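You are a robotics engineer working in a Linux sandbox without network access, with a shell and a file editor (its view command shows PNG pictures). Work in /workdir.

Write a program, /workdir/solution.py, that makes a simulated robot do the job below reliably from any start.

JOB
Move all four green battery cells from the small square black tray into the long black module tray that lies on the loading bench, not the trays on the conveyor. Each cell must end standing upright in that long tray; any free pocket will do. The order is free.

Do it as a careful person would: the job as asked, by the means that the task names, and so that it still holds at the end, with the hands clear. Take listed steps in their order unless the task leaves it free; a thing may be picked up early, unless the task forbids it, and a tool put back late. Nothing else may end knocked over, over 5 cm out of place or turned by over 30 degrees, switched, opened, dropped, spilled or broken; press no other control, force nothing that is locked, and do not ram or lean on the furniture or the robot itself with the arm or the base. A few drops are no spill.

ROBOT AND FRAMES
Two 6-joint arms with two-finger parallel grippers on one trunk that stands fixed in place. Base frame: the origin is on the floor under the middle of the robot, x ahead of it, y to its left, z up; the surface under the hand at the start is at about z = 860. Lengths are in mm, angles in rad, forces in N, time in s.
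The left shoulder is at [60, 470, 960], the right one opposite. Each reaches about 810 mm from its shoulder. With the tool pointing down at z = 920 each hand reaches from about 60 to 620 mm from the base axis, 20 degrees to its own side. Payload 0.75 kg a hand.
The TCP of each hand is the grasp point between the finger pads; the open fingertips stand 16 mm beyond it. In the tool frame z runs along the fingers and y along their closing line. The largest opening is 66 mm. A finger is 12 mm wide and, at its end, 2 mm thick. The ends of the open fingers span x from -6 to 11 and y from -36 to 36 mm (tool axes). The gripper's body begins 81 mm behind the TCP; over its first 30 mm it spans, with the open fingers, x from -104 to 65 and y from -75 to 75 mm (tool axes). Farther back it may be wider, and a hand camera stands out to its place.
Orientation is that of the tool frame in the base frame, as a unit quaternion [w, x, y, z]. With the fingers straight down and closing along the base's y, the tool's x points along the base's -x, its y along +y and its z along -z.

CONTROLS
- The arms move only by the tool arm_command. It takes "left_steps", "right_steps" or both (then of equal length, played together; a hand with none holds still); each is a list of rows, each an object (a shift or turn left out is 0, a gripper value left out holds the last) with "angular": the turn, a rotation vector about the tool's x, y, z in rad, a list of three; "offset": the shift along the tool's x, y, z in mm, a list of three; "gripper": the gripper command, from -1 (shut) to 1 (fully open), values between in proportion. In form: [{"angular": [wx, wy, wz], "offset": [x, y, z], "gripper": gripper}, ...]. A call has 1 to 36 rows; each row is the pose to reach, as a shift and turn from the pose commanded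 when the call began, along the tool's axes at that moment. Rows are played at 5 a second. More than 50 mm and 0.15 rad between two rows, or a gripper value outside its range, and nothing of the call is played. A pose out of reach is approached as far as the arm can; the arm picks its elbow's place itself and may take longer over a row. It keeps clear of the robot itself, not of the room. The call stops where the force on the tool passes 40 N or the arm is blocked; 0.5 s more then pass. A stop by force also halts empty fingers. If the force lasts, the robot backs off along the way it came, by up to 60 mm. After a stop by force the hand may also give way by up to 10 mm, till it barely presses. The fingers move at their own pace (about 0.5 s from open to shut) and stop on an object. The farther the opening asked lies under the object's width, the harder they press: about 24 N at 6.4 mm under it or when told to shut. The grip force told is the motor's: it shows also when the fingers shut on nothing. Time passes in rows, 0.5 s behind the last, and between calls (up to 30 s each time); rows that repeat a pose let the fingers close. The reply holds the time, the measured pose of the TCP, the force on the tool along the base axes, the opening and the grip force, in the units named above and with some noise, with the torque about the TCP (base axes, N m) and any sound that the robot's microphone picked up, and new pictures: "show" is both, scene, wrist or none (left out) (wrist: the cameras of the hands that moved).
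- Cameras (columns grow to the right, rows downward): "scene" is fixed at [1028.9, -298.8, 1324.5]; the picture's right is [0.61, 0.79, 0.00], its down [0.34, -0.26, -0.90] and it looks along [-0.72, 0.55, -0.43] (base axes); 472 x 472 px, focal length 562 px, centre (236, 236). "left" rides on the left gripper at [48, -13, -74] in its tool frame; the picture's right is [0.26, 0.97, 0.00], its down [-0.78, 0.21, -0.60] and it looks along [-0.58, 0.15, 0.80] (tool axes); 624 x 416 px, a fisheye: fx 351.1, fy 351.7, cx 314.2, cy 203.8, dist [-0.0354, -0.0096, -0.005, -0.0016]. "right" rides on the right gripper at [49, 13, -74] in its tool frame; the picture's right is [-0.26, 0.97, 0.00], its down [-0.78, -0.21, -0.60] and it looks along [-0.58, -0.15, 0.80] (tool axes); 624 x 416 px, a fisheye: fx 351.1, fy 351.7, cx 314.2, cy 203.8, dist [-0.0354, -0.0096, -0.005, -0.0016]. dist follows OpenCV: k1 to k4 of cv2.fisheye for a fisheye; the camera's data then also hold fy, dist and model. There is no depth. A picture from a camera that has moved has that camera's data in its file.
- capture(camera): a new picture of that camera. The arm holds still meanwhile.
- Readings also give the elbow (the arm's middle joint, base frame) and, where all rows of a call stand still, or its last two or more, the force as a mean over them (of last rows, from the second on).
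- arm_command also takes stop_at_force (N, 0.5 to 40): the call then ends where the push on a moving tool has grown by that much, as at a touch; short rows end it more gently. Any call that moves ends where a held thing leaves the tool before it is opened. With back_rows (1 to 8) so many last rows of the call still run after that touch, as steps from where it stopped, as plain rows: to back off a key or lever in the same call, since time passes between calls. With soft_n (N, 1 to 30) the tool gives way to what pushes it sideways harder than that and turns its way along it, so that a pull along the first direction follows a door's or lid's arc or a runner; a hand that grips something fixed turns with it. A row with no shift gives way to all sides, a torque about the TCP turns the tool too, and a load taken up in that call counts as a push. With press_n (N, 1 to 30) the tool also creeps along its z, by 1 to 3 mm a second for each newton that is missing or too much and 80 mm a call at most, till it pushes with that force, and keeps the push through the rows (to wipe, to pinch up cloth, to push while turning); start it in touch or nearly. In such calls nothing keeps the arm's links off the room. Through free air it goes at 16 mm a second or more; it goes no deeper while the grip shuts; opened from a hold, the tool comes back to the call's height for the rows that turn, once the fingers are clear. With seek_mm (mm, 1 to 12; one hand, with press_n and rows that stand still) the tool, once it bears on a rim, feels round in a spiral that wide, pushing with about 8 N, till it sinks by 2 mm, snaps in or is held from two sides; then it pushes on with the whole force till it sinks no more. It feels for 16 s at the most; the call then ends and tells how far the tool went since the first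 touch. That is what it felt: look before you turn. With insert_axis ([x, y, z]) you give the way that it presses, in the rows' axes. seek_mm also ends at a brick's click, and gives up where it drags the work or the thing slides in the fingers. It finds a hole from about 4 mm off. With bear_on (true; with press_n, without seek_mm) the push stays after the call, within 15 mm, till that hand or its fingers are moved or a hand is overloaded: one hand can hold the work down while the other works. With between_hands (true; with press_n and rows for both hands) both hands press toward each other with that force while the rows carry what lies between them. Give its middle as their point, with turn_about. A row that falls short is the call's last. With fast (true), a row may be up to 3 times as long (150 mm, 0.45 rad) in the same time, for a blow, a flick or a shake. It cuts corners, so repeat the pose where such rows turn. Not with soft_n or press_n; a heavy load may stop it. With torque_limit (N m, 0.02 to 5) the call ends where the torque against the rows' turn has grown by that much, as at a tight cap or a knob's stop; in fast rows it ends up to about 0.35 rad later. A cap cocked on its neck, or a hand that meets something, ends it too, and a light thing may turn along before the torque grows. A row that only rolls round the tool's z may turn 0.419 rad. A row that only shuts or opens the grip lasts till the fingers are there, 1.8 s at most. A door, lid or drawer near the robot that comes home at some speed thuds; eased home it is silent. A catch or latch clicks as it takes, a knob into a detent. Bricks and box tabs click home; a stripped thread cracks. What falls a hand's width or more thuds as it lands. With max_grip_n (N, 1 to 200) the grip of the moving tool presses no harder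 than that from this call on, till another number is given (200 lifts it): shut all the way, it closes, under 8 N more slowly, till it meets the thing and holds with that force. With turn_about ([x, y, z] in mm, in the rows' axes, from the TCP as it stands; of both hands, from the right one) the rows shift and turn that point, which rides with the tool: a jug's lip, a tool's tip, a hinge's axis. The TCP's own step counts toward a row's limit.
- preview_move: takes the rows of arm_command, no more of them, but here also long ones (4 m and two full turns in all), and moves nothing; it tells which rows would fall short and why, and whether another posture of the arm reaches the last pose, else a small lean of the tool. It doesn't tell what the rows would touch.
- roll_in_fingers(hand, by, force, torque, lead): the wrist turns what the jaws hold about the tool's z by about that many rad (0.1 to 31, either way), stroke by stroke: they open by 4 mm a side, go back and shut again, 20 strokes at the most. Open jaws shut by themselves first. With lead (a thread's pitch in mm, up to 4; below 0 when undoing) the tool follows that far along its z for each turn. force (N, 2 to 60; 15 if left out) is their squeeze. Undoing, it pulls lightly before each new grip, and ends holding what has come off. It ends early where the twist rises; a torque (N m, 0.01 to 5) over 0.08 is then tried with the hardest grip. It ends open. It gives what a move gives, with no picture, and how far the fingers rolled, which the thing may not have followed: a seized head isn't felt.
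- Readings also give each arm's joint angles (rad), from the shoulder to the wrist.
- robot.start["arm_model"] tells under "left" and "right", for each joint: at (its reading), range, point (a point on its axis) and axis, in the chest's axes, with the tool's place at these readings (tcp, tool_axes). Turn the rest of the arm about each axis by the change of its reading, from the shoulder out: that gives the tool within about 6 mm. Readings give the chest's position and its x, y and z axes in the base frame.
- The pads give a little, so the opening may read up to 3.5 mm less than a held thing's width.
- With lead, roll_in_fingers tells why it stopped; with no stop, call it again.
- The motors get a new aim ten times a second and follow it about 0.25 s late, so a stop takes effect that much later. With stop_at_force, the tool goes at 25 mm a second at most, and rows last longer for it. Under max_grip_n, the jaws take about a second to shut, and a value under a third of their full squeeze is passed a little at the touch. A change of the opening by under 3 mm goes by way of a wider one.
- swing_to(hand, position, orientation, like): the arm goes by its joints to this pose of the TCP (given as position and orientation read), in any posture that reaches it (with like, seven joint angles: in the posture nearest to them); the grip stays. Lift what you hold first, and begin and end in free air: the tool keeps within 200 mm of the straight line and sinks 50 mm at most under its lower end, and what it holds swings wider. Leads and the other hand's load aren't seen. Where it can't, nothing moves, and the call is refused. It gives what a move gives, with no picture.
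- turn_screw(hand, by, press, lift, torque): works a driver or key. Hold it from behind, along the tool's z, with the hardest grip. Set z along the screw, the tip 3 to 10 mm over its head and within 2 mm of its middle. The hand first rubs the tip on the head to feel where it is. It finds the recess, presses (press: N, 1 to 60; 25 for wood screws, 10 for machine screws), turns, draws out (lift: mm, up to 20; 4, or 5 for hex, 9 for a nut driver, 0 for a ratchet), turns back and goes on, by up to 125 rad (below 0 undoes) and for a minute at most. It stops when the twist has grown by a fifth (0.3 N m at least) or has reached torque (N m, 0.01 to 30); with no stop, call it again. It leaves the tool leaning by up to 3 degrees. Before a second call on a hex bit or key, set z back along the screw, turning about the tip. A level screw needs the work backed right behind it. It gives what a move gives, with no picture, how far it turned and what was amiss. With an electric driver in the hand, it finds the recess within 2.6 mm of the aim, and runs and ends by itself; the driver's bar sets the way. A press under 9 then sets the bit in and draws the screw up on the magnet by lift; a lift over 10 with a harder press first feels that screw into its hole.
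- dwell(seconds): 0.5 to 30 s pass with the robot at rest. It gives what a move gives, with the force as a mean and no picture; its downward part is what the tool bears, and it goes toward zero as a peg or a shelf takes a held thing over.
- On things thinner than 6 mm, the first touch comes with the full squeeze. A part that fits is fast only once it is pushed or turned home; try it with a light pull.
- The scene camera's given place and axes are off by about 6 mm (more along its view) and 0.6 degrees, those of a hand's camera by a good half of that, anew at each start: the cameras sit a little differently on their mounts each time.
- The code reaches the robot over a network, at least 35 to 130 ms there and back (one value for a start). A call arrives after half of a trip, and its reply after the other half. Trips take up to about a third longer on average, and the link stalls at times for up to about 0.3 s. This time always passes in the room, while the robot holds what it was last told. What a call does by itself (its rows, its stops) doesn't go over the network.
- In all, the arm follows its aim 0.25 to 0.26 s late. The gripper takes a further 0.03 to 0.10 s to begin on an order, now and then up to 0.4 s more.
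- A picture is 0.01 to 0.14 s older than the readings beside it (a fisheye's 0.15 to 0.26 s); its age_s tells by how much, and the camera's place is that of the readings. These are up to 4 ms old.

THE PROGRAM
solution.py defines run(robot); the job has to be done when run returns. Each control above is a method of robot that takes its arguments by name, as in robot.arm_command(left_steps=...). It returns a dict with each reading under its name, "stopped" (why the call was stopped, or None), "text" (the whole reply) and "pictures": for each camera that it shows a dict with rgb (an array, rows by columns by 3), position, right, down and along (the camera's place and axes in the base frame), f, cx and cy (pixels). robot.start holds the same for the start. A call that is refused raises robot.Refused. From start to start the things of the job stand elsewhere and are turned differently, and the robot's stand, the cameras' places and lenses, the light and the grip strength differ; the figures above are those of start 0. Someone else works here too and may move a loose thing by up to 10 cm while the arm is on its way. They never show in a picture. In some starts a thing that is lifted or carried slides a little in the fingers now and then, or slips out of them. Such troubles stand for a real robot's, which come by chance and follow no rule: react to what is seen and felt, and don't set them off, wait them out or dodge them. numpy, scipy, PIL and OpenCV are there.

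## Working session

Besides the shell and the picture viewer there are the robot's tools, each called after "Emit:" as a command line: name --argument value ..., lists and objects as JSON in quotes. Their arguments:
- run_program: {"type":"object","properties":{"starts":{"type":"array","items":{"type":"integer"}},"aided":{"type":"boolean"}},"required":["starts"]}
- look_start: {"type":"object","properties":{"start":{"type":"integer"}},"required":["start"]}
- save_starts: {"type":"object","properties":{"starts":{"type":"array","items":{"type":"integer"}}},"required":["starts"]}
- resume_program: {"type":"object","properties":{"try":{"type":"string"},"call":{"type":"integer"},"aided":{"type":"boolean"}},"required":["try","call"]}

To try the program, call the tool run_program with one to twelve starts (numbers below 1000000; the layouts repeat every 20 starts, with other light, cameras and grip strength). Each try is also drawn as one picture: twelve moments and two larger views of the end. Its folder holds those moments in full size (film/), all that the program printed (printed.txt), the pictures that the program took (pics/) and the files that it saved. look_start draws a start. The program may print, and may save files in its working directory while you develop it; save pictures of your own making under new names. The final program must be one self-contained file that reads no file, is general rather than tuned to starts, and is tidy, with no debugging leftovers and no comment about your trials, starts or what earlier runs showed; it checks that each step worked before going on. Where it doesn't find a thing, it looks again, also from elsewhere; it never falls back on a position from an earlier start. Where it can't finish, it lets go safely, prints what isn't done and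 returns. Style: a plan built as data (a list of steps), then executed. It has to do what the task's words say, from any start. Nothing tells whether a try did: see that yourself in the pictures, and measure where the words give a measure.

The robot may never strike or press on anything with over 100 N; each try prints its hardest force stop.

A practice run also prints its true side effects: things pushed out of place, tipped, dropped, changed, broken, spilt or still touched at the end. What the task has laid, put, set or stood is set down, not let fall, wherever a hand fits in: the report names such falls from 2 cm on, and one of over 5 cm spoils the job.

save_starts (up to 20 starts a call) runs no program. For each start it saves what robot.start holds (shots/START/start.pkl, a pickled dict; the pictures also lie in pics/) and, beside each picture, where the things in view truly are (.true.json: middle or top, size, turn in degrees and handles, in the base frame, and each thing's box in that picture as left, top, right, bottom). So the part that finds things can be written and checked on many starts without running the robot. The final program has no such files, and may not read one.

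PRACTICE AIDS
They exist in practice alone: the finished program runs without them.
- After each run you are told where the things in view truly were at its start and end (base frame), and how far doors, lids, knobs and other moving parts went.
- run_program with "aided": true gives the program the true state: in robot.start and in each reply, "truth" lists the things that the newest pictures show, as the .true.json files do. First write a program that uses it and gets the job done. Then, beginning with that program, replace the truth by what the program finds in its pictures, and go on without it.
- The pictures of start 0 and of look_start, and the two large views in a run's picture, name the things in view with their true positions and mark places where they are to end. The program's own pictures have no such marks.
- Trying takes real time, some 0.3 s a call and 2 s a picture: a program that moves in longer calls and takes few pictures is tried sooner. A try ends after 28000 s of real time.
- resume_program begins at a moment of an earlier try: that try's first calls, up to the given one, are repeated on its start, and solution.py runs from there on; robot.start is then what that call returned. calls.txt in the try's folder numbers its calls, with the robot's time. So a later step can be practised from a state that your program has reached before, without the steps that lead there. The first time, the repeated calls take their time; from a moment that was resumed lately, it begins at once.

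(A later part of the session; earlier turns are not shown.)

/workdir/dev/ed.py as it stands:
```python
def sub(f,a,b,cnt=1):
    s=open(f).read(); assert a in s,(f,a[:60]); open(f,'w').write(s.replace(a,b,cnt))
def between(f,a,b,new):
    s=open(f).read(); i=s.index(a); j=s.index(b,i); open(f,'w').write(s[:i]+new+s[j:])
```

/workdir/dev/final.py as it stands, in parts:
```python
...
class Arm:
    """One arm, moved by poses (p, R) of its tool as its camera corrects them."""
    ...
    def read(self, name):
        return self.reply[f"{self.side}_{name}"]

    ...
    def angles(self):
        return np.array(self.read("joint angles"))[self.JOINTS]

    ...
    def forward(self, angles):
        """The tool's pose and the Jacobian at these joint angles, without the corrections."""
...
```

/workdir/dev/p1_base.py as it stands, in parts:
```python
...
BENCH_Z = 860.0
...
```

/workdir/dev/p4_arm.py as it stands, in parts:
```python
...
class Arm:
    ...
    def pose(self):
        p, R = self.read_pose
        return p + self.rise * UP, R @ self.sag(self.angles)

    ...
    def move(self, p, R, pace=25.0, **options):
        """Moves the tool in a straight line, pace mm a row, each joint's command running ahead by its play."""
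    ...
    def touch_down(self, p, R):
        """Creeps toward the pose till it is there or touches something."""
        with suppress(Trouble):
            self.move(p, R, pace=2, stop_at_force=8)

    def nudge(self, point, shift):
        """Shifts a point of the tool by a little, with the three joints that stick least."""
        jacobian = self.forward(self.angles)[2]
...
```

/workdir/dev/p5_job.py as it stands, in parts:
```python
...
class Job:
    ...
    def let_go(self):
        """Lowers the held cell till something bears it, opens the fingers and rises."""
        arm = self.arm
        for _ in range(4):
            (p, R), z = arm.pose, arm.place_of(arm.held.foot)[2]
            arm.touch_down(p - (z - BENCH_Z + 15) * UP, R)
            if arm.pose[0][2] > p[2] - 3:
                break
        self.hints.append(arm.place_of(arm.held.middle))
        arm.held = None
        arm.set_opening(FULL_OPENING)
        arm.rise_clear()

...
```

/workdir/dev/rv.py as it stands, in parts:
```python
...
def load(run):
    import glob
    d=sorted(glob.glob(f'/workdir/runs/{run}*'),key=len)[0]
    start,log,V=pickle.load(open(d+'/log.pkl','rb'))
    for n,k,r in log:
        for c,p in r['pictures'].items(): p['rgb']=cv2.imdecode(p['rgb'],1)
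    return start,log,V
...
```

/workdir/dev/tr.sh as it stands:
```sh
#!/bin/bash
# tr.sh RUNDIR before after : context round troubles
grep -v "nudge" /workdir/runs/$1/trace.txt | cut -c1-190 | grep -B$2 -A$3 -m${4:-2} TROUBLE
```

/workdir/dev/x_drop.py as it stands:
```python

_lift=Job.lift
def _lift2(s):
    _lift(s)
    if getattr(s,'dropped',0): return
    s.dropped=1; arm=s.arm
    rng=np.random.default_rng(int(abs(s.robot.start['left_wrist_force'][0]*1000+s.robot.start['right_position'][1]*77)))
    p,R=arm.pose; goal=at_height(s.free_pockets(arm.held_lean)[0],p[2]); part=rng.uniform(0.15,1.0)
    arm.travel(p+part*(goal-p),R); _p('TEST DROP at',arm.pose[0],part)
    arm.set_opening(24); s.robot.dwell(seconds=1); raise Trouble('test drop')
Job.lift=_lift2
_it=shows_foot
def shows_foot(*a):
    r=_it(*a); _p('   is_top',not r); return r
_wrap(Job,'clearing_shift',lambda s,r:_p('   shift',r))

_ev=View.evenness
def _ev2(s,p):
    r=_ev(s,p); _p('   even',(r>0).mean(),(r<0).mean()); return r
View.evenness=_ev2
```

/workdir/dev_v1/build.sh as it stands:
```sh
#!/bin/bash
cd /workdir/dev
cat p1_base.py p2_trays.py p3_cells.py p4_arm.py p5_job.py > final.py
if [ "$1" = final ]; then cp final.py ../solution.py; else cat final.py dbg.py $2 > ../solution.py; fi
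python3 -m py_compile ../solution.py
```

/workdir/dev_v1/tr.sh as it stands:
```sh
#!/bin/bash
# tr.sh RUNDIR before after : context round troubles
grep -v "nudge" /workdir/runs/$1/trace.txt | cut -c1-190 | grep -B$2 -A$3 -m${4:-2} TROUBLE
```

```bash
cd /workdir/runs; grep -n "touch #" 016_start*/trace.txt | cut -c1-260 | head -90
```

```text
016_start12/trace.txt:244:  touch #184 [ 322.5 -175.9  877.7] err [1.  1.4 1.2] rot [ 0.2 -0.  -0.2] F [5.2, 7.3, 2.4] stopped in row 15 (right hand): the force on the tool changed by as much as was asked; the commanded pose now lies on the row's line, as far 
016_start12/trace.txt:265:  touch #199 [ 333.4 -507.5  854.9] err [ 0.3  0.1 23.2] rot [ 0.3 -0.2  0.3] F [-0.3, -1.5, -1.3] stopped in row 22 (right hand): the force on the tool changed by as much as was asked; the commanded pose now lies on the row's line, a
016_start12/trace.txt:266:  touch #200 [ 333.7 -507.4  854.8] err [-0.6  0.3 23.4] rot [0.2 0.2 0. ] F [-0.1, 1.1, -1.0] stopped in row 3 (right hand): the force on the tool changed by as much as was asked; the commanded pose now lies on the row's line, as far
016_start12/trace.txt:305:  touch #228 [ 331.  -511.6  868.9] err [1.1 0.2 4.9] rot [-0.2  0.2 -0.3] F [0.5, -2.0, 0.4] stopped in row 15 (right hand): the force on the tool changed by as much as was asked; the commanded pose now lies on the row's line, as far
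016_start12/trace.txt:320:  touch #239 [ 331.4 -492.2  887.4] err [ 1.9 -1.4 11. ] rot [-0.4 -0.4  0.3] F [5.2, 2.8, 1.7] stopped in row 25 (right hand): the force on the tool changed by as much as was asked; the commanded pose now lies on the row's line, as f
016_start12/trace.txt:321:  touch #240 [ 333.3 -493.6  887.4] err [ 0.  -0.1 11.1] rot [-0.2 -0.   0.3] F [0.6, 0.8, 2.3] stopped in row 3 (right hand): the force on the tool changed by as much as was asked; the commanded pose now lies on the row's line, as fa
016_start14/trace.txt:243:  touch #181 [295.5 -84.5 876.5] err [0.5 1.7 8.7] rot [-0.1  0.2 -0.1] F [2.6, 1.8, -0.3] stopped in row 14 (right hand): the force on the tool changed by as much as was asked; the commanded pose now lies on the row's line, as far al
016_start14/trace.txt:246:  touch #183 [295.4 -84.5 876.8] err [0.6 0.4 6.3] rot [-0.6  0.2  0.2] F [-2.1, -4.2, -1.6] stopped in row 4 (right hand): the force on the tool changed by as much as was asked; the commanded pose now lies on the row's line, as far a
016_start14/trace.txt:277:  touch #206 [ 340.4 -416.   860.2] err [-0.1  0.1 26. ] rot [ 0.  -0.4  0.1] F [-0.4, -1.8, -1.5] stopped in row 21 (right hand): the force on the tool changed by as much as was asked; the commanded pose now lies on the row's line, a
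016_start14/trace.txt:278:  touch #207 [ 340.3 -415.9  860.3] err [-0.4  0.  25.8] rot [-0.4  0.1 -0.2] F [3.5, 0.2, 3.6] stopped in row 3 (right hand): the force on the tool changed by as much as was asked; the commanded pose now lies on the row's line, as fa
016_start14/trace.txt:314:  touch #233 [ 337.5 -419.1  870.2] err [1.5 1.4 4. ] rot [ 0.7 -0.   0.3] F [0.8, -1.8, 0.1] stopped in row 15 (right hand): the force on the tool changed by as much as was asked; the commanded pose now lies on the row's line, as far
016_start14/trace.txt:329:  touch #244 [ 335.2 -402.8  889.3] err [ 1.  -0.1 18. ] rot [-0.5 -0.2  0.7] F [1.0, 0.5, -1.5] stopped in row 21 (right hand): the force on the tool changed by as much as was asked; the commanded pose now lies on the row's line, as 
016_start14/trace.txt:330:  touch #245 [ 336.2 -402.9  889.3] err [-0.6 -0.5 18.1] rot [-0.3  0.4  0.3] F [-0.2, -3.5, -0.8] stopped in row 3 (right hand): the force on the tool changed by as much as was asked; the commanded pose now lies on the row's line, as
016_start9/trace.txt:248:  touch #183 [ 595.4 -250.2  892.7] err [-0.5  0.9 29.8] rot [-0.1 -0.2 -0.3] F [-22.3, -8.5, -6.4] stopped in row 1 (right hand): the force on the tool changed by as much as was asked; the commanded pose now lies on the row's line, as
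016_start9/trace.txt:251:  touch #185 [ 595.3 -250.3  892.7] err [-0.6  1.2 24.5] rot [-0.2  0.  -0.4] F [-14.6, -4.6, -6.3] stopped in row 2 (right hand): the force on the tool changed by as much as was asked; the commanded pose now lies on the row's line, as
016_start9/trace.txt:285:  touch #208 [ 595.6 -250.1  892.5] err [-0.1 -2.7 32.1] rot [ 0.  -0.1 -0.3] F [-23.5, -7.3, -6.0] stopped in row 1 (right hand): the force on the tool changed by as much as was asked; the commanded pose now lies on the row's line, as
016_start9/trace.txt:288:  touch #210 [ 595.7 -250.4  892.6] err [ 1.3 -1.6 41. ] rot [ 0.4 -0.8 -0.2] F [-24.9, -9.7, -5.9] stopped in row 3 (right hand): the force on the tool changed by as much as was asked; the commanded pose now lies on the row's line, as
016_start9/trace.txt:322:  touch #233 [ 595.9 -250.   892.4] err [ 0.3 -0.4 25.6] rot [-0.2  0.4  0. ] F [17.4, 5.2, 4.2] stopped in row 1 (right hand): the force on the tool changed by as much as was asked; the commanded pose now lies on the row's line, as fa
016_start9/trace.txt:325:  touch #235 [ 596.  -250.   892.3] err [ 0.1  0.1 17.6] rot [-0.4  0.7  0.3] F [24.9, 8.6, 3.2] stopped in row 3 (right hand): the force on the tool changed by as much as was asked; the commanded pose now lies on the row's line, as fa
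016_start9/trace.txt:359:  touch #258 [ 595.2 -250.   892.5] err [-2.3 -0.9 25.2] rot [-0.4  0.4 -0.1] F [20.4, 7.8, 5.5] stopped in row 2 (right hand): the force on the tool changed by as much as was asked; the commanded pose now lies on the row's line, as fa
016_start9/trace.txt:362:  touch #260 [ 595.4 -250.   892.3] err [-1.7  0.  24.1] rot [-0.2  0.2  0.2] F [-4.6, -1.8, -2.8] stopped in row 3 (right hand): the force on the tool changed by as much as was asked; the commanded pose now lies on the row's line, as 
016_start9/trace.txt:396:  touch #283 [ 595.6 -250.1  892.3] err [-0.4 -0.8 26.9] rot [-0.2  0.4 -0.3] F [8.7, 2.9, 3.4] stopped in row 1 (right hand): the force on the tool changed by as much as was asked; the commanded pose now lies on the row's line, as far
016_start9/trace.txt:399:  touch #285 [ 595.7 -249.9  892.5] err [-1.1 -0.6 15.2] rot [-0.4  0.9 -0.4] F [28.7, 10.2, 2.7] stopped in row 2 (right hand): the force on the tool changed by as much as was asked; the commanded pose now lies on the row's line, as f
016_start9/trace.txt:436:  touch #310 [ 595.7 -250.8  892.6] err [ 0.4 -0.5 26.7] rot [-0.  -0.3  0.3] F [22.5, 8.1, 4.1] stopped in row 2 (right hand): the force on the tool changed by as much as was asked; the commanded pose now lies on the row's line, as fa
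016_start9/trace.txt:439:  touch #312 [ 595.4 -250.9  892.3] err [ 1.1  0.2 20.5] rot [0.  0.  0.6] F [25.3, 10.1, 4.3] stopped in row 3 (right hand): the force on the tool changed by as much as was asked; the commanded pose now lies on the row's line, as far 
016_start9/trace.txt:473:  touch #335 [ 595.5 -251.   892.4] err [ 0.5  0.1 29.4] rot [ 0.1  0.1 -0.2] F [14.7, 5.7, 5.1] stopped in row 1 (right hand): the force on the tool changed by as much as was asked; the commanded pose now lies on the row's line, as fa
016_start9/trace.txt:476:  touch #337 [ 595.4 -250.9  892.5] err [-0.2 -0.1 21. ] rot [-0.2  0.4  0.1] F [-11.8, -4.5, -6.7] stopped in row 2 (right hand): the force on the tool changed by as much as was asked; the commanded pose now lies on the row's line, as
016_start9/trace.txt:510:  touch #360 [ 595.2 -251.2  892.3] err [-0.5 -2.  24. ] rot [-0.3  0.6 -0.3] F [20.4, 7.8, 4.7] stopped in row 1 (right hand): the force on the tool changed by as much as was asked; the commanded pose now lies on the row's line, as fa
016_start9/trace.txt:513:  touch #362 [ 595.3 -251.1  892.3] err [-0.5 -1.7 15.1] rot [-0.4  0.8 -0.4] F [27.6, 9.9, 3.1] stopped in row 2 (right hand): the force on the tool changed by as much as was asked; the commanded pose now lies on the row's line, as fa
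016_start9/trace.txt:547:  touch #385 [ 595.5 -251.4  892.5] err [ 0.2  0.3 28.2] rot [-0.1 -0.   0.2] F [-22.0, -7.7, -5.7] stopped in row 1 (right hand): the force on the tool changed by as much as was asked; the commanded pose now lies on the row's line, as
016_start9/trace.txt:550:  touch #387 [ 595.6 -251.7  892.6] err [ 0.7  0.7 21.7] rot [-0.3  0.   0.5] F [1.3, 0.8, -1.7] stopped in row 2 (right hand): the force on the tool changed by as much as was asked; the commanded pose now lies on the row's line, as fa
016_start9/trace.txt:587:  touch #412 [ 595.  -250.9  892.1] err [-1.3 -1.  26.2] rot [-0.4 -0.   0.1] F [15.1, 5.8, 5.4] stopped in row 3 (right hand): the force on the tool changed by as much as was asked; the commanded pose now lies on the row's line, as fa
016_start9/trace.txt:590:  touch #414 [ 595.3 -250.8  892.3] err [-0.1 -0.3 21.2] rot [-0.  -0.2  0.2] F [-9.2, -3.3, -2.2] stopped in row 5 (right hand): the force on the tool changed by as much as was asked; the commanded pose now lies on the row's line, as 
016_start9/trace.txt:627:  touch #439 [ 595.2 -250.3  892.3] err [-2.2  0.1 25.9] rot [-0.2  0.3  0.2] F [-18.9, -7.1, -6.5] stopped in row 3 (right hand): the force on the tool changed by as much as was asked; the commanded pose now lies on the row's line, as
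016_start9/trace.txt:630:  touch #441 [ 594.9 -250.4  892.7] err [-1.2  0.7 28.6] rot [-0.2  0.2  0.3] F [18.5, 6.9, 4.4] stopped in row 3 (right hand): the force on the tool changed by as much as was asked; the commanded pose now lies on the row's line, as fa
016_start9/trace.txt:664:  touch #464 [ 595.3 -250.5  892.4] err [-0.1 -2.1 29.2] rot [-0.2 -0.  -0.1] F [-16.6, -5.9, -4.6] stopped in row 2 (right hand): the force on the tool changed by as much as was asked; the commanded pose now lies on the row's line, as
016_start9/trace.txt:667:  touch #466 [ 595.1 -250.5  892.4] err [ 0.1 -1.7 30.1] rot [-0.1 -0.1 -0.1] F [-22.8, -8.1, -5.8] stopped in row 2 (right hand): the force on the tool changed by as much as was asked; the commanded pose now lies on the row's line, as
016_start9/trace.txt:704:  touch #491 [ 595.3 -250.4  892.6] err [-0.4  0.4 26. ] rot [ 0.   0.2 -0. ] F [22.3, 8.7, 4.9] stopped in row 1 (right hand): the force on the tool changed by as much as was asked; the commanded pose now lies on the row's line, as fa
016_start9/trace.txt:707:  touch #493 [ 595.2 -250.4  892.5] err [-1.5 -0.1 13. ] rot [-0.3  0.8 -0.2] F [32.0, 12.0, 2.5] stopped in row 2 (right hand): the force on the tool changed by as much as was asked; the commanded pose now lies on the row's line, as f
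016_start9/trace.txt:741:  touch #516 [ 595.4 -250.6  892.6] err [-0.8  0.3 29.8] rot [-0.1  0.  -0.2] F [12.2, 4.5, 4.5] stopped in row 1 (right hand): the force on the tool changed by as much as was asked; the commanded pose now lies on the row's line, as fa
016_start9/trace.txt:744:  touch #518 [ 595.2 -250.8  892.4] err [ 0.3  0.7 25.6] rot [-0.2 -0.1 -0. ] F [-19.3, -7.0, -7.1] stopped in row 3 (right hand): the force on the tool changed by as much as was asked; the commanded pose now lies on the row's line, as
016_start9/trace.txt:781:  touch #543 [ 595.3 -251.1  892.5] err [-0.1 -0.2 19.8] rot [-0.4  0.5 -0.1] F [3.4, 1.0, -1.4] stopped in row 1 (right hand): the force on the tool changed by as much as was asked; the commanded pose now lies on the row's line, as fa
016_start9/trace.txt:784:  touch #545 [ 595.6 -251.3  892.2] err [-0.2  0.5  8.8] rot [-0.5  0.9 -0.1] F [11.2, 4.7, -2.6] stopped in row 2 (right hand): the force on the tool changed by as much as was asked; the commanded pose now lies on the row's line, as f
016_start9/trace.txt:802:  touch #558 [ 326.8 -504.3  854.8] err [-0.3  0.3 22.5] rot [-0.2 -0.2  0.2] F [1.1, 1.9, 2.4] stopped in row 22 (right hand): the force on the tool changed by as much as was asked; the commanded pose now lies on the row's line, as fa
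016_start9/trace.txt:803:  touch #559 [ 326.5 -504.   854.9] err [-1.6  0.3 22.7] rot [0.2 0.6 0.2] F [-5.1, 2.1, -2.6] stopped in row 3 (right hand): the force on the tool changed by as much as was asked; the commanded pose now lies on the row's line, as far 
016_start9/trace.txt:834:  touch #581 [ 333.1 -511.5  870.1] err [1.1 0.8 4.3] rot [ 0.4 -0.1 -0.4] F [2.5, -1.1, 0.3] stopped in row 15 (right hand): the force on the tool changed by as much as was asked; the commanded pose now lies on the row's line, as far 
016_start9/trace.txt:850:  touch #592 [ 325.8 -495.   880.2] err [ 1.5 -1.3  1.4] rot [-0.3 -0.1  0.2] F [-4.3, -1.7, 8.7] None
016_start9/trace.txt:852:  touch #593 [ 327.3 -496.3  880.1] err [ 0.2 -0.2  1.1] rot [-0.1  0.1 -0. ] F [-5.3, -1.4, 13.4] None
```

```bash
cd /workdir/dev; export OMP_NUM_THREADS=1 OPENBLAS_NUM_THREADS=1; cat > t27.py <<'EOF'
import pickle,sys,glob,numpy as np
exec(open('final.py').read())
np.set_printoptions(suppress=True,linewidth=220,precision=2)
class R_: pass
for d in sys.argv[1:]:
    start,log,V=pickle.load(open(f'/workdir/runs/{d}/log.pkl','rb'))
    r=R_(); r.start=start
    arms={s:Arm(r,s) for s in ('left','right')}
    T=[]
    for i,(n,k,rep) in enumerate(log):
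        for s,a in arms.items():
            if f'{s}_steps' in k:
                a.reply=rep
                J=a.forward(a.angles)[2].copy(); J[:3]/=1000
                W=np.r_[a.read('wrist_force'),a.read('moment')]
                T.append(J.T@W)
                if 'stop_at_force' in k:
                    Ji=np.linalg.inv(J.T)[:3]
                    print(i+1,'elbow %.2f'%a.angles[2],'tau',T[-1],'gain',np.linalg.norm(Ji,axis=0),'gz',Ji[2], (rep['stopped'] or '')[:18])
    T=np.array(T); print(d,np.percentile(T,[5,25,50,75,95],axis=0))
    print(arms['right'].limits)
print([rep['stopped'] for n,k,rep in log if rep.get('stopped')][0])
EOF
python3 t27.py 016_start9 016_start14 016_start12 | cut -c1-200
```

```text
183 elbow 0.54 tau [ 0.39  4.06  5.5  -0.19  4.38 -0.05] gain [ 1.74  9.67 19.24  0.09  9.82  1.96] gz [-0.    1.04 -5.36  0.03  4.3   0.4 ] stopped in row 1 (
185 elbow 0.56 tau [ 0.76  3.75  4.06  0.01  2.62 -0.04] gain [ 1.74  9.31 18.5   0.07  9.45  1.94] gz [-0.    0.87 -5.01  0.03  4.13  0.39] stopped in row 2 (
208 elbow 0.54 tau [ 1.17  3.79  5.44  0.11  4.5  -0.01] gain [ 1.75  9.75 19.41  0.09  9.9   1.98] gz [-0.    1.1  -5.47  0.04  4.35  0.42] stopped in row 1 (
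210 elbow 0.51 tau [ 0.18  3.53  5.54 -0.23  4.94  0.  ] gain [ 1.75 10.49 20.93  0.13 10.65  2.03] gz [-0.    1.49 -6.23  0.05  4.72  0.47] stopped in row 3 (
233 elbow 0.52 tau [-0.98 -2.68 -3.84 -0.27 -3.21 -0.01] gain [ 1.74 10.43 20.8   0.1  10.59  2.  ] gz [-0.    1.19 -5.65  0.04  4.44  0.42] stopped in row 1 (
235 elbow 0.54 tau [-0.82 -2.59 -5.05 -0.23 -4.81  0.  ] gain [ 1.73  9.81 19.52  0.07  9.96  1.95] gz [-0.    0.87 -5.03  0.03  4.14  0.38] stopped in row 3 (
258 elbow 0.56 tau [-0.3  -3.55 -4.98 -0.02 -3.94  0.03] gain [ 1.74  9.07 18.01  0.07  9.21  1.94] gz [-0.    0.8  -4.88  0.03  4.06  0.38] stopped in row 2 (
260 elbow 0.57 tau [-0.01  1.33  1.23 -0.13  0.52  0.01] gain [ 1.74  8.93 17.72  0.06  9.07  1.93] gz [-0.    0.75 -4.78  0.02  4.02  0.38] stopped in row 3 (
283 elbow 0.52 tau [-0.35 -2.05 -2.3  -0.08 -1.6   0.02] gain [ 1.74 10.22 20.36  0.1  10.37  1.99] gz [-0.    1.14 -5.56  0.04  4.4   0.42] stopped in row 1 (
285 elbow 0.55 tau [-0.82 -2.62 -5.78 -0.19 -5.7   0.04] gain [ 1.73  9.39 18.66  0.07  9.53  1.95] gz [-0.    0.72 -4.74  0.03  4.    0.38] stopped in row 2 (
310 elbow 0.55 tau [-0.56 -2.81 -4.88 -0.14 -4.38  0.04] gain [ 1.74  9.39 18.66  0.08  9.53  1.95] gz [-0.    0.91 -5.1   0.03  4.17  0.39] stopped in row 2 (
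312 elbow 0.57 tau [-0.13 -3.21 -5.66  0.06 -5.05  0.02] gain [ 1.74  8.98 17.81  0.06  9.11  1.95] gz [-0.    0.71 -4.71  0.02  3.98  0.39] stopped in row 3 (
335 elbow 0.53 tau [-0.11 -3.03 -3.7   0.05 -2.72 -0.01] gain [ 1.74  9.95 19.81  0.1  10.1   2.  ] gz [-0.    1.1  -5.48  0.04  4.35  0.43] stopped in row 1 (
337 elbow 0.56 tau [ 0.13  3.95  3.77 -0.23  2.1  -0.  ] gain [ 1.74  9.31 18.5   0.07  9.45  1.95] gz [-0.    0.8  -4.89  0.03  4.07  0.38] stopped in row 2 (
360 elbow 0.56 tau [-0.22 -3.14 -4.76 -0.01 -3.96  0.01] gain [ 1.74  9.21 18.3   0.07  9.35  1.94] gz [-0.    0.82 -4.92  0.03  4.08  0.38] stopped in row 1 (
362 elbow 0.58 tau [-0.66 -2.75 -5.78 -0.12 -5.43  0.01] gain [ 1.74  8.71 17.27  0.05  8.84  1.92] gz [-0.    0.55 -4.4   0.02  3.83  0.36] stopped in row 2 (
385 elbow 0.54 tau [ 0.65  3.67  5.19 -0.1   4.25 -0.  ] gain [ 1.74  9.75 19.41  0.09  9.9   1.97] gz [-0.    1.03 -5.34  0.03  4.29  0.41] stopped in row 1 (
387 elbow 0.55 tau [ 0.11  0.87  0.2  -0.05 -0.35  0.02] gain [ 1.74  9.39 18.66  0.07  9.53  1.94] gz [-0.    0.84 -4.95  0.03  4.1   0.38] stopped in row 2 (
412 elbow 0.58 tau [-0.18 -3.29 -4.04  0.02 -2.84  0.02] gain [ 1.75  8.71 17.27  0.06  8.84  1.92] gz [-0.    0.71 -4.71  0.02  3.98  0.37] stopped in row 3 (
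414 elbow 0.59 tau [ 0.23  1.49  2.23 -0.11  1.78 -0.  ] gain [ 1.75  8.42 16.67  0.06  8.55  1.91] gz [-0.    0.56 -4.42  0.01  3.84  0.36] stopped in row 5 (
439 elbow 0.57 tau [ 0.34  4.09  5.07 -0.16  3.66 -0.02] gain [ 1.75  8.91 17.67  0.07  9.04  1.93] gz [-0.    0.77 -4.81  0.03  4.03  0.38] stopped in row 3 (
441 elbow 0.55 tau [-0.35 -2.75 -4.2  -0.07 -3.54 -0.01] gain [ 1.75  9.57 19.03  0.09  9.71  1.96] gz [-0.    1.03 -5.34  0.03  4.28  0.41] stopped in row 3 (
464 elbow 0.56 tau [ 0.41  2.73  3.86 -0.1   3.03 -0.01] gain [ 1.75  9.31 18.5   0.08  9.45  1.95] gz [-0.    0.93 -5.14  0.03  4.19  0.39] stopped in row 2 (
466 elbow 0.56 tau [ 0.58  3.77  5.45 -0.11  4.42 -0.  ] gain [ 1.75  9.14 18.15  0.07  9.28  1.94] gz [-0.    0.85 -4.98  0.03  4.11  0.38] stopped in row 2 (
491 elbow 0.56 tau [-0.23 -3.21 -5.08  0.02 -4.31  0.01] gain [ 1.74  9.26 18.4   0.08  9.4   1.96] gz [-0.    0.87 -5.02  0.03  4.13  0.41] stopped in row 1 (
493 elbow 0.59 tau [-0.61 -2.73 -6.59 -0.04 -6.45  0.05] gain [ 1.74  8.52 16.88  0.04  8.65  1.92] gz [-0.    0.48 -4.26  0.02  3.76  0.36] stopped in row 2 (
516 elbow 0.54 tau [-0.22 -2.62 -3.13  0.01 -2.21 -0.01] gain [ 1.74  9.67 19.24  0.09  9.82  1.96] gz [-0.    1.04 -5.36  0.03  4.3   0.4 ] stopped in row 1 (
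518 elbow 0.56 tau [ 0.49  4.42  5.22 -0.15  3.68 -0.03] gain [ 1.74  9.26 18.4   0.07  9.4   1.94] gz [-0.    0.85 -4.98  0.03  4.11  0.38] stopped in row 3 (
543 elbow 0.55 tau [-0.21  0.72 -0.13 -0.19 -0.64  0.  ] gain [ 1.74  9.39 18.66  0.07  9.53  1.94] gz [-0.    0.8  -4.88  0.03  4.07  0.38] stopped in row 1 (
545 elbow 0.58 tau [ 0.06  0.95 -1.35 -0.   -2.33  0.01] gain [ 1.73  8.71 17.27  0.04  8.84  1.92] gz [-0.    0.46 -4.23  0.02  3.75  0.35] stopped in row 2 (
558 elbow 2.34 tau [ 0.57 -1.15 -1.31  0.22 -0.58 -0.07] gain [3.81 3.9  3.76 0.38 3.97 3.91] gz [-0.   -2.39 -1.57 -0.36  3.94  0.57] stopped in row 22 
559 elbow 2.34 tau [0.33 0.67 2.25 0.12 0.65 0.02] gain [3.81 3.9  3.76 0.36 3.96 3.88] gz [-0.   -2.38 -1.58 -0.36  3.93  0.57] stopped in row 3 (
581 elbow 2.19 tau [-0.37 -0.59 -1.35  0.25 -0.82  0.04] gain [3.13 3.58 3.94 1.61 3.32 2.89] gz [-0.   -2.46 -0.98 -0.65  2.92  1.93] stopped in row 15 
592 elbow 2.29 tau [-0.36 -1.91  0.4  -0.17  1.36 -0.05] gain [3.33 3.76 3.82 2.38 3.01 3.24] gz [ 0.   -2.96 -0.59  0.66  2.41 -2.69] 
593 elbow 2.29 tau [-0.36 -2.86  0.22 -0.37  2.13 -0.06] gain [3.32 3.76 3.82 2.38 3.   3.24] gz [ 0.   -2.97 -0.58  0.66  2.4  -2.7 ] 
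016_start9 [[-1.13 -2.99 -6.33 -0.29 -5.37 -0.06]
 [-0.49 -1.51 -4.58 -0.14 -3.32 -0.03]
 [-0.07 -0.12 -1.71 -0.02 -0.42  0.  ]
 [ 0.34  2.84  3.91  0.09  2.66  0.03]
 [ 0.9   3.99  6.41  0.25  5.47  0.05]]
[[-3.05 -1.82  0.03 -3.05 -1.83 -3.05]
 [ 3.05  1.22  3.11  3.05  2.2   3.05]]
181 elbow 1.55 tau [-0.57 -0.51 -1.27 -0.12 -1.    0.01] gain [2.19 3.35 5.26 0.07 3.41 2.19] gz [ 0.   -1.38 -1.36  0.05  2.74 -0.13] stopped in row 14 
183 elbow 1.55 tau [-0.19  0.66  1.51  0.03  0.49  0.03] gain [2.19 3.35 5.26 0.09 3.41 2.17] gz [ 0.   -1.4  -1.33  0.06  2.72 -0.15] stopped in row 4 (
206 elbow 2.25 tau [-0.52  0.01  0.17 -0.13 -0.32  0.06] gain [3.48 3.7  3.85 0.16 3.77 3.46] gz [ 0.   -2.22 -1.51  0.15  3.72 -0.25] stopped in row 21 
207 elbow 2.25 tau [-0.12 -1.43 -2.31 -0.01 -0.82 -0.  ] gain [3.48 3.7  3.85 0.18 3.77 3.46] gz [ 0.   -2.22 -1.51  0.17  3.72 -0.29] stopped in row 3 (
233 elbow 2.12 tau [-0.72 -0.61 -0.88 -0.09 -0.71 -0.06] gain [2.97 3.49 4.02 1.43 3.33 2.67] gz [-0.   -2.35 -0.95 -0.51  2.95  1.55] stopped in row 15 
244 elbow 2.28 tau [ 0.31 -0.   -0.47 -0.   -0.85 -0.  ] gain [3.3  3.74 3.83 2.42 2.8  3.37] gz [ 0.   -2.93 -0.6   0.56  2.08 -2.9 ] stopped in row 21 
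245 elbow 2.28 tau [-0.66 -0.02  0.65  0.07 -0.17  0.06] gain [3.3  3.74 3.83 2.43 2.8  3.37] gz [ 0.   -2.94 -0.59  0.55  2.09 -2.89] stopped in row 3 (
016_start14 [[-0.63 -2.97 -6.39 -0.27 -5.08 -0.05]
 [-0.24 -2.11 -2.99 -0.09 -1.38 -0.02]
 [ 0.04 -0.87 -1.62  0.02 -0.44  0.  ]
 [ 0.27  1.29  2.12  0.11  0.89  0.03]
 [ 0.62  3.42  5.86  0.3   3.92  0.06]]
[[-3.05 -1.82  0.03 -3.05 -1.83 -3.05]
 [ 3.05  1.22  3.11  3.05  2.2   3.05]]
184 elbow 1.87 tau [ 0.44 -1.62 -3.75  0.02 -1.73 -0.05] gain [2.58 3.29 4.44 0.11 3.35 2.64] gz [ 0.   -1.73 -1.28 -0.    3.02  0.01] stopped in row 15 
199 elbow 2.32 tau [-0.52 -0.05 -0.07 -0.05 -0.39  0.1 ] gain [3.7  3.84 3.78 0.16 3.92 3.79] gz [ 0.   -2.39 -1.51 -0.08  3.89  0.12] stopped in row 22 
200 elbow 2.32 tau [ 0.28 -0.16 -0.11  0.07 -0.4   0.01] gain [3.7  3.85 3.78 0.15 3.92 3.78] gz [ 0.   -2.4  -1.5  -0.08  3.9   0.13] stopped in row 3 (
228 elbow 2.18 tau [-0.65 -0.5  -0.85 -0.11 -0.57  0.01] gain [3.11 3.56 3.95 1.5  3.38 2.81] gz [ 0.   -2.43 -0.99 -0.61  3.03  1.71] stopped in row 15 
239 elbow 2.30 tau [ 1.06 -1.05 -2.55 -0.88 -1.    0.07] gain [3.37 3.79 3.8  2.43 2.94 3.37] gz [-0.   -2.97 -0.65  0.67  2.28 -2.88] stopped in row 25 
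240 elbow 2.30 tau [ 0.39 -0.86 -0.86 -0.21 -0.27  0.02] gain [3.38 3.8  3.8  2.44 2.93 3.38] gz [-0.   -2.97 -0.64  0.67  2.28 -2.88] stopped in row 3 (
016_start12 [[-0.69 -3.03 -7.09 -0.34 -5.59 -0.05]
 [-0.34 -1.94 -5.04 -0.12 -3.78 -0.02]
 [-0.08 -1.   -2.15  0.   -0.64  0.  ]
 [ 0.17  1.2   2.32  0.11  0.49  0.03]
 [ 0.44  3.69  6.47  0.3   4.75  0.06]]
[[-3.05 -1.82  0.03 -3.05 -1.83 -3.05]
 [ 3.05  1.22  3.11  3.05  2.2   3.05]]
stopped in row 15 (right hand): the force on the tool changed by as much as was asked; the commanded pose now lies on the row's line, as far along as the tool got
```

```bash
cd /workdir/dev; python3 - <<'EOF'
from ed import *
sub('p4_arm.py','''        """Creeps toward the pose till it is there or touches something."""
        with suppress(Trouble):
            self.move(p, R, pace=2, stop_at_force=8)
''','''        """Creeps toward the pose till it is there or touches something.

        The straighter the elbow, the more of its friction shows in the force that is read."""
        with suppress(Trouble):
            self.move(p, R, pace=2, stop_at_force=float(np.interp(self.angles[2], [0.6, 1.4], [28, 8])))
''')
sub('p5_job.py','''            if arm.pose[0][2] > p[2] - 3:
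                break
''','''            if z < BENCH_Z + 25 and arm.pose[0][2] > p[2] - 3:
                break
''')
EOF
./build.sh dbg x_drop.py
```

```text
(no output)
```

Emit:
run_program --starts '[9,1,5,16,17,19]'

```text
start 9: the program ran to its end; ended at 513 s after 305 calls; force stops 0; side effects: none; picture: runs/017_start9/film.png
truly, at the start (base frame, mm): green battery cell middle [417.0, -70.0, 898.0], turned 180.0 degrees; module tray top [611.0, -67.0, 866.0], turned 180.0 degrees; green battery cell middle [293.0, -70.0, 898.0], turned 180.0 degrees; green battery cell middle [406.0, -193.0, 898.0], turned -180.0 degrees; green battery cell middle [282.0, -193.0, 898.0], turned 180.0 degrees; spare tray middle [360.0, -131.0, 870.0], turned 180.0 degrees; module tray middle [611.0, -67.0, 870.0], turned 180.0 degrees
truly, at the end (base frame, mm): green battery cell middle [553.0, -154.0, 898.0], turned 162.0 degrees; module tray top [610.0, -67.0, 866.0], turned 179.0 degrees; green battery cell middle [634.0, -252.0, 898.0], turned 142.0 degrees; green battery cell middle [603.0, -179.0, 898.0], turned -173.0 degrees; green battery cell middle [562.0, -227.0, 898.0], turned 149.0 degrees; spare tray middle [360.0, -134.0, 870.0], turned 179.0 degrees; charger start button middle [705.0, -466.0, 904.0], slid to -0.0 (shut 0.0, open 4.0)
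truly, parts that move: charger start button slides from 0 (shut) to 4 (open) mm: -0 at the start, -0 to -0 on the way, -0 at the end; kitchen scale tare button slides from 0 (shut) to 2 (open) mm: -0 at the start, -0 to -0 on the way, -0 at the end; scan button slides from 0 (shut) to 4 (open) mm: -0 at the start, -0 to -0 on the way, -0 at the end; charger mode switch turns from -60 (shut) to 60 (open) degrees: 0 at the start, 0 to 0 on the way, 0 at the end; charger lid turns from 0 (shut) to 100 (open) degrees: 100 at the start, 100 to 100 on the way, 100 at the end; charger right contact pin slides from 0 (shut) to 4 (open) mm: -0 at the start, -0 to -0 on the way, -0 at the end; charger left contact pin slides from 0 (shut) to 4 (open) mm: -0 at the start, -0 to -0 on the way, -0 at the end
Trouble: test drop
All 4 cells stand in the long tray.

start 1: the program ran to its end; ended at 326 s after 214 calls; force stops 0; side effects: none; picture: runs/017_start1/film.png
truly, at the start (base frame, mm): green battery cell middle [367.0, -17.0, 898.0], turned 180.0 degrees; module tray top [529.0, -19.0, 866.0], turned 180.0 degrees; green battery cell middle [243.0, -17.0, 898.0], turned 180.0 degrees; green battery cell middle [356.0, -140.0, 898.0], turned -180.0 degrees; green battery cell middle [233.0, -140.0, 898.0], turned 180.0 degrees; spare tray middle [310.0, -78.0, 870.0], turned 180.0 degrees; module tray middle [529.0, -19.0, 870.0], turned 180.0 degrees; kitchen scale tare button middle [709.0, 105.0, 879.0], slid to -0.0 (shut 0.0, open 2.0); charger start button middle [655.0, -366.0, 904.0], slid to -0.0 (shut 0.0, open 4.0)
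truly, at the end (base frame, mm): green battery cell middle [545.0, 166.0, 898.0], turned -150.0 degrees; module tray top [529.0, -19.0, 866.0], turned 180.0 degrees; green battery cell middle [483.0, 166.0, 898.0], turned -147.0 degrees; green battery cell middle [481.0, -131.0, 898.0], turned 172.0 degrees; green battery cell middle [493.0, -205.0, 898.0], turned 165.0 degrees; spare tray middle [305.0, -80.0, 870.0], turned 180.0 degrees; charger mode switch middle [712.0, -379.0, 912.0], turned to 0.0 degrees (shut -60.0, open 60.0)
truly, parts that move: kitchen scale tare button slides from 0 (shut) to 2 (open) mm: -0 at the start, -0 to -0 on the way, -0 at the end; charger start button slides from 0 (shut) to 4 (open) mm: -0 at the start, -0 to -0 on the way, -0 at the end; charger mode switch turns from -60 (shut) to 60 (open) degrees: 0 at the start, 0 to 0 on the way, 0 at the end; charger lid turns from 0 (shut) to 100 (open) degrees: 100 at the start, 100 to 100 on the way, 100 at the end; scan button slides from 0 (shut) to 4 (open) mm: -0 at the start, -0 to -0 on the way, -0 at the end; charger left contact pin slides from 0 (shut) to 4 (open) mm: -0 at the start, -0 to -0 on the way, -0 at the end; charger right contact pin slides from 0 (shut) to 4 (open) mm: -0 at the start, -0 to -0 on the way, -0 at the end
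Trouble: test drop
All 4 cells stand in the long tray.

start 5: the program ran to its end; ended at 455 s after 279 calls; force stops 0; side effects: none; picture: runs/017_start5/film.png
truly, at the start (base frame, mm): green battery cell middle [367.0, 207.0, 898.0], turned 180.0 degrees; module tray top [515.0, 146.0, 866.0], turned 180.0 degrees; green battery cell middle [243.0, 207.0, 898.0], turned 180.0 degrees; green battery cell middle [356.0, 84.0, 898.0], turned -180.0 degrees; green battery cell middle [233.0, 84.0, 898.0], turned 180.0 degrees; spare tray middle [310.0, 146.0, 870.0], turned 180.0 degrees; module tray middle [515.0, 146.0, 870.0], turned 180.0 degrees
truly, at the end (base frame, mm): green battery cell middle [469.0, 183.0, 898.0], turned 27.0 degrees; module tray top [515.0, 146.0, 866.0], turned 180.0 degrees; green battery cell middle [469.0, 331.0, 898.0], turned -143.0 degrees; green battery cell middle [479.0, 257.0, 898.0], turned -154.0 degrees; green battery cell middle [531.0, 331.0, 898.0], turned -129.0 degrees; spare tray middle [309.0, 149.0, 870.0], turned -180.0 degrees; sponge middle [400.0, -870.0, 976.0]; module tray middle [515.0, 146.0, 870.0], turned 180.0 degrees; charger start button middle [655.0, -266.0, 904.0], slid to -0.0 (shut 0.0, open 4.0)
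truly, parts that move: charger start button slides from 0 (shut) to 4 (open) mm: -0 at the start, -0 to -0 on the way, -0 at the end; kitchen scale tare button slides from 0 (shut) to 2 (open) mm: -0 at the start, -0 to -0 on the way, -0 at the end; scan button slides from 0 (shut) to 4 (open) mm: -0 at the start, -0 to -0 on the way, -0 at the end
Trouble: test drop
All 4 cells stand in the long tray.

start 16: the program ran to its end; ended at 556 s after 332 calls; force stops 0; side effects: none; picture: runs/017_start16/film.png
truly, at the start (base frame, mm): green battery cell middle [467.0, 124.0, 898.0], turned 180.0 degrees; module tray top [615.0, 63.0, 866.0], turned -180.0 degrees; green battery cell middle [343.0, 124.0, 898.0], turned 180.0 degrees; green battery cell middle [456.0, 2.0, 898.0], turned -180.0 degrees; green battery cell middle [333.0, 1.0, 898.0], turned 180.0 degrees; spare tray middle [410.0, 63.0, 870.0], turned 180.0 degrees; module tray middle [615.0, 63.0, 870.0], turned -180.0 degrees
truly, at the end (base frame, mm): green battery cell middle [547.0, 249.0, 898.0], turned -159.0 degrees; module tray top [614.0, 63.0, 866.0], turned -180.0 degrees; green battery cell middle [547.0, 101.0, 898.0], turned 65.0 degrees; green battery cell middle [609.0, 249.0, 898.0], turned -153.0 degrees; green battery cell middle [558.0, 175.0, 898.0], turned -147.0 degrees
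truly, parts that move: kitchen scale tare button slides from 0 (shut) to 2 (open) mm: -0 at the start, -0 to -0 on the way, -0 at the end; tester power switch turns from 0 (shut) to 90 (open) degrees: 0 at the start, 0 to 0 on the way, 0 at the end; scan button slides from 0 (shut) to 4 (open) mm: -0 at the start, -0 to -0 on the way, -0 at the end
Trouble: test drop
Trouble: the cell is no longer where it was
All 4 cells stand in the long tray.

start 17: the program ran to its end; ended at 571 s after 338 calls; force stops 0; side effects: none; picture: runs/017_start17/film.png
truly, at the start (base frame, mm): green battery cell middle [335.0, 121.0, 898.0], turned 180.0 degrees; module tray top [504.0, 86.0, 866.0], turned -179.0 degrees; green battery cell middle [211.0, 121.0, 898.0], turned 180.0 degrees; green battery cell middle [324.0, -2.0, 898.0], turned -180.0 degrees; green battery cell middle [201.0, -2.0, 898.0], turned 180.0 degrees; spare tray middle [278.0, 60.0, 870.0], turned 180.0 degrees; module tray middle [504.0, 86.0, 870.0], turned -179.0 degrees; kitchen scale tare button middle [709.0, 155.0, 879.0], slid to -0.0 (shut 0.0, open 2.0); kitchen scale middle [795.0, 210.0, 869.0], turned -90.0 degrees
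truly, at the end (base frame, mm): green battery cell middle [528.0, 197.0, 898.0], turned 66.0 degrees; module tray top [504.0, 86.0, 866.0], turned -179.0 degrees; green battery cell middle [455.0, 270.0, 898.0], turned -139.0 degrees; green battery cell middle [456.0, 172.0, 898.0], turned -157.0 degrees; green battery cell middle [517.0, 271.0, 898.0], turned -129.0 degrees; charger start button middle [655.0, -316.0, 904.0], slid to -0.0 (shut 0.0, open 4.0)
truly, parts that move: kitchen scale tare button slides from 0 (shut) to 2 (open) mm: -0 at the start, -0 to -0 on the way, -0 at the end; charger start button slides from 0 (shut) to 4 (open) mm: -0 at the start, -0 to -0 on the way, -0 at the end; scan button slides from 0 (shut) to 4 (open) mm: -0 at the start, -0 to -0 on the way, -0 at the end
Trouble: test drop
Trouble: the left arm was stopped: stopped in row 24 (left hand): the held thing left the tool; the commanded pose is now the measured one
All 4 cells stand in the long tray.

start 19: the program ran to its end; ended at 698 s after 415 calls; force stops 2, the hardest at 40 N; side effects: none; picture: runs/017_start19/film.png
truly, at the start (base frame, mm): green battery cell middle [367.0, 129.0, 898.0], turned 180.0 degrees; module tray top [549.0, 85.0, 866.0], turned 180.0 degrees; green battery cell middle [243.0, 129.0, 898.0], turned 180.0 degrees; green battery cell middle [356.0, 6.0, 898.0], turned -180.0 degrees; green battery cell middle [233.0, 6.0, 898.0], turned 180.0 degrees; spare tray middle [310.0, 68.0, 870.0], turned 180.0 degrees; module tray middle [549.0, 85.0, 870.0], turned 180.0 degrees; kitchen scale tare button middle [709.0, 55.0, 879.0], slid to -0.0 (shut 0.0, open 2.0)
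truly, at the end (base frame, mm): green battery cell middle [503.0, 270.0, 898.0], turned -158.0 degrees; module tray top [549.0, 85.0, 866.0], turned 180.0 degrees; green battery cell middle [481.0, 123.0, 898.0], turned 143.0 degrees; green battery cell middle [564.0, 271.0, 898.0], turned -146.0 degrees; green battery cell middle [513.0, 197.0, 898.0], turned -142.0 degrees; charger start button middle [655.0, -416.0, 904.0], slid to -0.0 (shut 0.0, open 4.0); charger mode switch middle [712.0, -429.0, 912.0], turned to 0.0 degrees (shut -60.0, open 60.0); spare tray middle [309.0, 73.0, 870.0], turned 180.0 degrees
truly, parts that move: kitchen scale tare button slides from 0 (shut) to 2 (open) mm: -0 at the start, -0 to -0 on the way, -0 at the end; charger start button slides from 0 (shut) to 4 (open) mm: -0 at the start, -0 to -0 on the way, -0 at the end; charger mode switch turns from -60 (shut) to 60 (open) degrees: 0 at the start, 0 to 0 on the way, 0 at the end; scan button slides from 0 (shut) to 4 (open) mm: -0 at the start, -0 to -0 on the way, -0 at the end
Trouble: test drop
Trouble: the cell is not seen standing in its pocket
Trouble: the cell is not seen standing in its pocket
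Trouble: no cell to be moved is near [500. 277. 912.]
Trouble: the cell is no longer where it was
Trouble: the left arm was stopped: stopped in row 1 (left hand): the force on the tool passed its limit at 40 N (the readings are from after the stop); the commanded pose is now the measured one
Trouble: the left arm was stopped: stopped in row 1 (left hand): the force on the tool passed its limit at 40 N (the readings are from after the stop); the commanded pose is now the measured one
Trouble: no cell to be moved is near [500. 277. 912.]
All 4 cells stand in the long tray.
```

```bash
cd /workdir/runs; grep -n "TROUBLE\|TEST\|^[A-Z]" 017_start19/trace.txt | cut -c1-150 | tr '\n' ';'; echo; /workdir/dev/tr.sh 017_start19 12 6 3 | tail -60
```

```text
3:PLAN;4:SURVEY;12:EXECUTE;13:FIND [245.4 140.9 898.5];19:GRASP;33:LIFT;39:TEST DROP at [ 447.8  246.5 1002. ] 0.7650369328996632;40:!! TROUBLE test drop;41:PLAN;42:SURVEY;46:EXECUTE;47:FIND [365.  137.6 898.5];51:GRASP;62:LIFT;66:CARRY;72:INSERT;95:RELEASE;100:!! TROUBLE the cell is not seen standing in its pocket;101:PLAN;102:SURVEY;106:EXECUTE;107:FIND [353.5  15.  898.5];111:GRASP;125:LIFT;129:CARRY;135:INSERT;160:RELEASE;165:!! TROUBLE the cell is not seen standing in its pocket;166:PLAN;167:SURVEY;171:EXECUTE;172:FIND [230.4  15.  898.5];176:GRASP;187:LIFT;191:CARRY;197:INSERT;220:RELEASE;225:FIND [405.1 259.6 871.2];229:GRASP;231:LYING_GRIP;250:LIFT;254:SET_DOWN;265:LET_GO;269:PLAN;270:SURVEY;280:EXECUTE;281:FIND [500.1 276.8 912.5];285:!! TROUBLE no cell to be moved is near [500. 277. 912.];286:PLAN;287:SURVEY;294:EXECUTE;295:FIND [322.2 504.7 878.1];299:GRASP;301:LYING_GRIP;312:!! TROUBLE the cell is no longer where it was;314:PLAN;315:SURVEY;325:EXECUTE;326:FIND [382.9 461.6 869.1];330:GRASP;332:LYING_GRIP;352:!! TROUBLE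 the left arm was stopped: stopped in row 1 (left hand): the force on the tool passed its limit at 40 N (the readings are from after the;354:PLAN;355:SURVEY;365:EXECUTE;366:FIND [380.1 461.1 877. ];370:GRASP;372:LYING_GRIP;392:!! TROUBLE the left arm was stopped: stopped in row 1 (left hand): the force on the tool passed its limit at 40 N (the readings are from after the;394:PLAN;395:SURVEY;405:EXECUTE;406:FIND [376.1 466.2 869.4];410:GRASP;412:LYING_GRIP;432:LIFT;436:SET_DOWN;447:LET_GO;451:PLAN;452:SURVEY;462:EXECUTE;463:FIND [323.7 505.7 871.3];467:GRASP;469:LYING_GRIP;488:LIFT;492:SET_DOWN;497:LET_GO;501:PLAN;502:SURVEY;512:EXECUTE;513:FIND [330.5 502.4 892.6];517:GRASP;528:LIFT;532:CARRY;538:INSERT;562:RELEASE;567:FIND [500.4 276.9 912.5];571:!! TROUBLE no cell to be moved is near [500. 277. 912.];572:PLAN;573:SURVEY;580:EXECUTE;
  look #18 l 16 {'square': [314.0, 78.0]} rise -6.1 [-2.5 -1.1 -0. ]
    cells [245.2 138.9 898.6] 1.00/0.77; [362.6  14.7 898.5] 1.00/0.74;
  move #19 l t 34.0 [246.6 133.5 903.4] err [-1.1  1.3 -1.8] rot [ 0.5  0.2 -0.1] lean 0 F [-6.9, 12.8, -1.5]
  look #20 l 9 {} rise -6.1 [-2.5 -1.1 -0. ]
    cells [245.3 139.  898.6] 1.00/0.73; [363.2  14.1 898.5] 1.00/0.72;
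LIFT
  move #22 l t 39.8 [246.  133.8 927.1] err [-0.2  1.9 -4.7] rot [0.6 0.2 0.1] lean 0 F [0.0, -1.0, -9.1]
  move #23 l t 41.5 [ 245.8  135.7 1000. ] err [0.4 1.1 1.1] rot [-0.1  0.1 -0.2] lean 1 F [0.9, -1.6, -10.7]
  look #24 l 76 {'long': [553.0, 96.0]} rise -6.7 [-2.7 -1.5 -0. ] held [-1.6  0.6 13.7] [ 0.4 -0.1] 0.75
  move #25 l t 45.9 [ 445.2  247.1 1007.5] err [-2.4  1.   1.7] rot [0.  0.1 0.2] lean 1 F [-16.5, 8.5, -7.0]
  move #26 l t 46.7 [ 445.2  247.1 1001.1] err [ 2.6 -0.6  0.9] rot [-0.3 -0.3  0.2] lean 1 F [2.6, -1.9, 6.8]
TEST DROP at [ 447.8  246.5 1002. ] 0.7650369328996632
!! TROUBLE test drop
PLAN
SURVEY
  move #31 l t 53.5 [ 398.3  275.5 1060. ] err [ 2.1 -0.4 -0.8] rot [-0.   0.   0.3] lean 0 F [15.8, -7.9, 4.7]
  look #32 l 87 {'long': [546.0, 92.0], 'square': [308.0, 76.0]} rise -3.5 [-2.7 -1.3 -0. ]
    cells [405.5 259.6 869.6] -0.05/0.89; [365.  137.6 898.5] 1.00/0.71; [353.2  14.1 898.5] 1.00/0.75; [229.2  12.7 898.5] 1.00/0.62;
EXECUTE
--
    foot [-1.1 -1.6 34.7]
    cells
  move #52 l t 86.2 [504.9 273.4 928. ] err [ 1.1 -1.3  8. ] rot [-0.4 -0.7 -0. ] lean 0 F [2.8, -1.7, 5.2]
  look #53 l 31 {'long': [549.0, 91.0]} rise -4.4 [-2.8 -1.5 -0. ] held [-1.6  0.2  0.2] [0.5 0. ] 0.82
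    foot [ 2.2 -0.5 20.1]
  look #68 l 24 {'long': [550.0, 91.0]} rise -4.6 [-2.6 -1.4 -0. ] held [-1.8  0.5 -0.1] [-0.2 -0.5] 0.78
    foot [  0.1   0.5 -13.4]
RELEASE
  move #70 l t 112.1 [ 504.3  273.1 1000. ] err [-1.4  2.4 -6.4] rot [ 0.6  0.8 -0.1] lean 2 F [0.2, 0.0, -8.1]
  move #71 l t 113.0 [ 468.7  290.7 1010. ] err [ 2.6 -1.   3.6] rot [-0.6 -0.6  0.4] lean 0 F [20.2, -9.7, 4.5]
  look #72 l 56 {'long': [547.0, 92.0]} rise -3.2 [-2.8 -1.2 -0. ]
    cells [497.5 277.5 912.4] 1.00/0.62; [426.5 254.3 892.5] 0.99/0.57;
!! TROUBLE the cell is not seen standing in its pocket
PLAN
SURVEY
  move #75 l t 117.6 [ 398.3  275.5 1060. ] err [2.4 0.1 1.8] rot [ 0.1 -0.3 -0.1] lean 0 F [16.4, -8.1, 5.5]
  look #76 l 91 {'long': [547.0, 92.0], 'square': [308.0, 77.0]} rise -3.0 [-2.8 -1.3 -0. ]
    cells [405.  260.1 872.3] -0.10/0.88; [502.5 277.4 898.5] 1.00/0.65; [353.5  15.  898.5] 1.00/0.75; [229.7  13.9 898.5] 1.00/0.60;
EXECUTE
--
    foot [ 2.5 -2.7 28.4]
    cells
  move #98 l t 155.5 [566.9 273.  928.7] err [-1.  -1.  -2.8] rot [ 0.2  0.4 -0.3] lean 7 F [26.0, -10.8, 0.6]
  look #99 l 29 {'long': [549.0, 91.0]} rise -3.2 [-2.7 -1.3 -0. ] held [-0.1  0.5  0. ] [-7.   0.7] 0.79
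    foot [-1.3 -1.  10.8]
  look #116 l 21 {'long': [550.0, 91.0]} rise -3.2 [-2.7 -1.4 -0. ] held [-0.6  0.6  0.1] [-6.3 -0.1] 0.73
    foot [  0.5   0.8 -13.8]
RELEASE
  move #118 l t 184.0 [ 566.   273.6 1000. ] err [-0.8  2.  -5.4] rot [0.5 0.5 0.4] lean 9 F [-13.1, 4.5, -7.3]
  move #119 l t 185.1 [ 529.4  289.5 1010. ] err [1.6 1.8 3.6] rot [-0.1 -0.3 -0.2] lean 0 F [22.1, -7.8, 3.4]
  look #120 l 58 {'long': [547.0, 92.0]} rise -3.0 [-2.9 -1.4 -0.1]
    cells [559.2 278.1 912.5] 1.00/0.62; [500.  279.  912.6] 1.00/0.66;
!! TROUBLE the cell is not seen standing in its pocket
PLAN
SURVEY
  move #123 l t 190.4 [ 398.3  275.5 1060. ] err [-2.9  0.3  1.7] rot [-0.3 -0.6  0.3] lean 0 F [16.0, -7.4, 4.2]
  look #124 l 89 {'long': [547.0, 92.0], 'square': [308.0, 79.0]} rise -3.5 [-2.7 -1.3 -0.1]
    cells [405.1 259.6 871.2] -0.07/0.88; [502.2 277.  898.5] 1.00/0.68; [563.3 277.3 898.5] 1.00/0.71; [230.4  15.  898.5] 1.00/0.74;
EXECUTE
```

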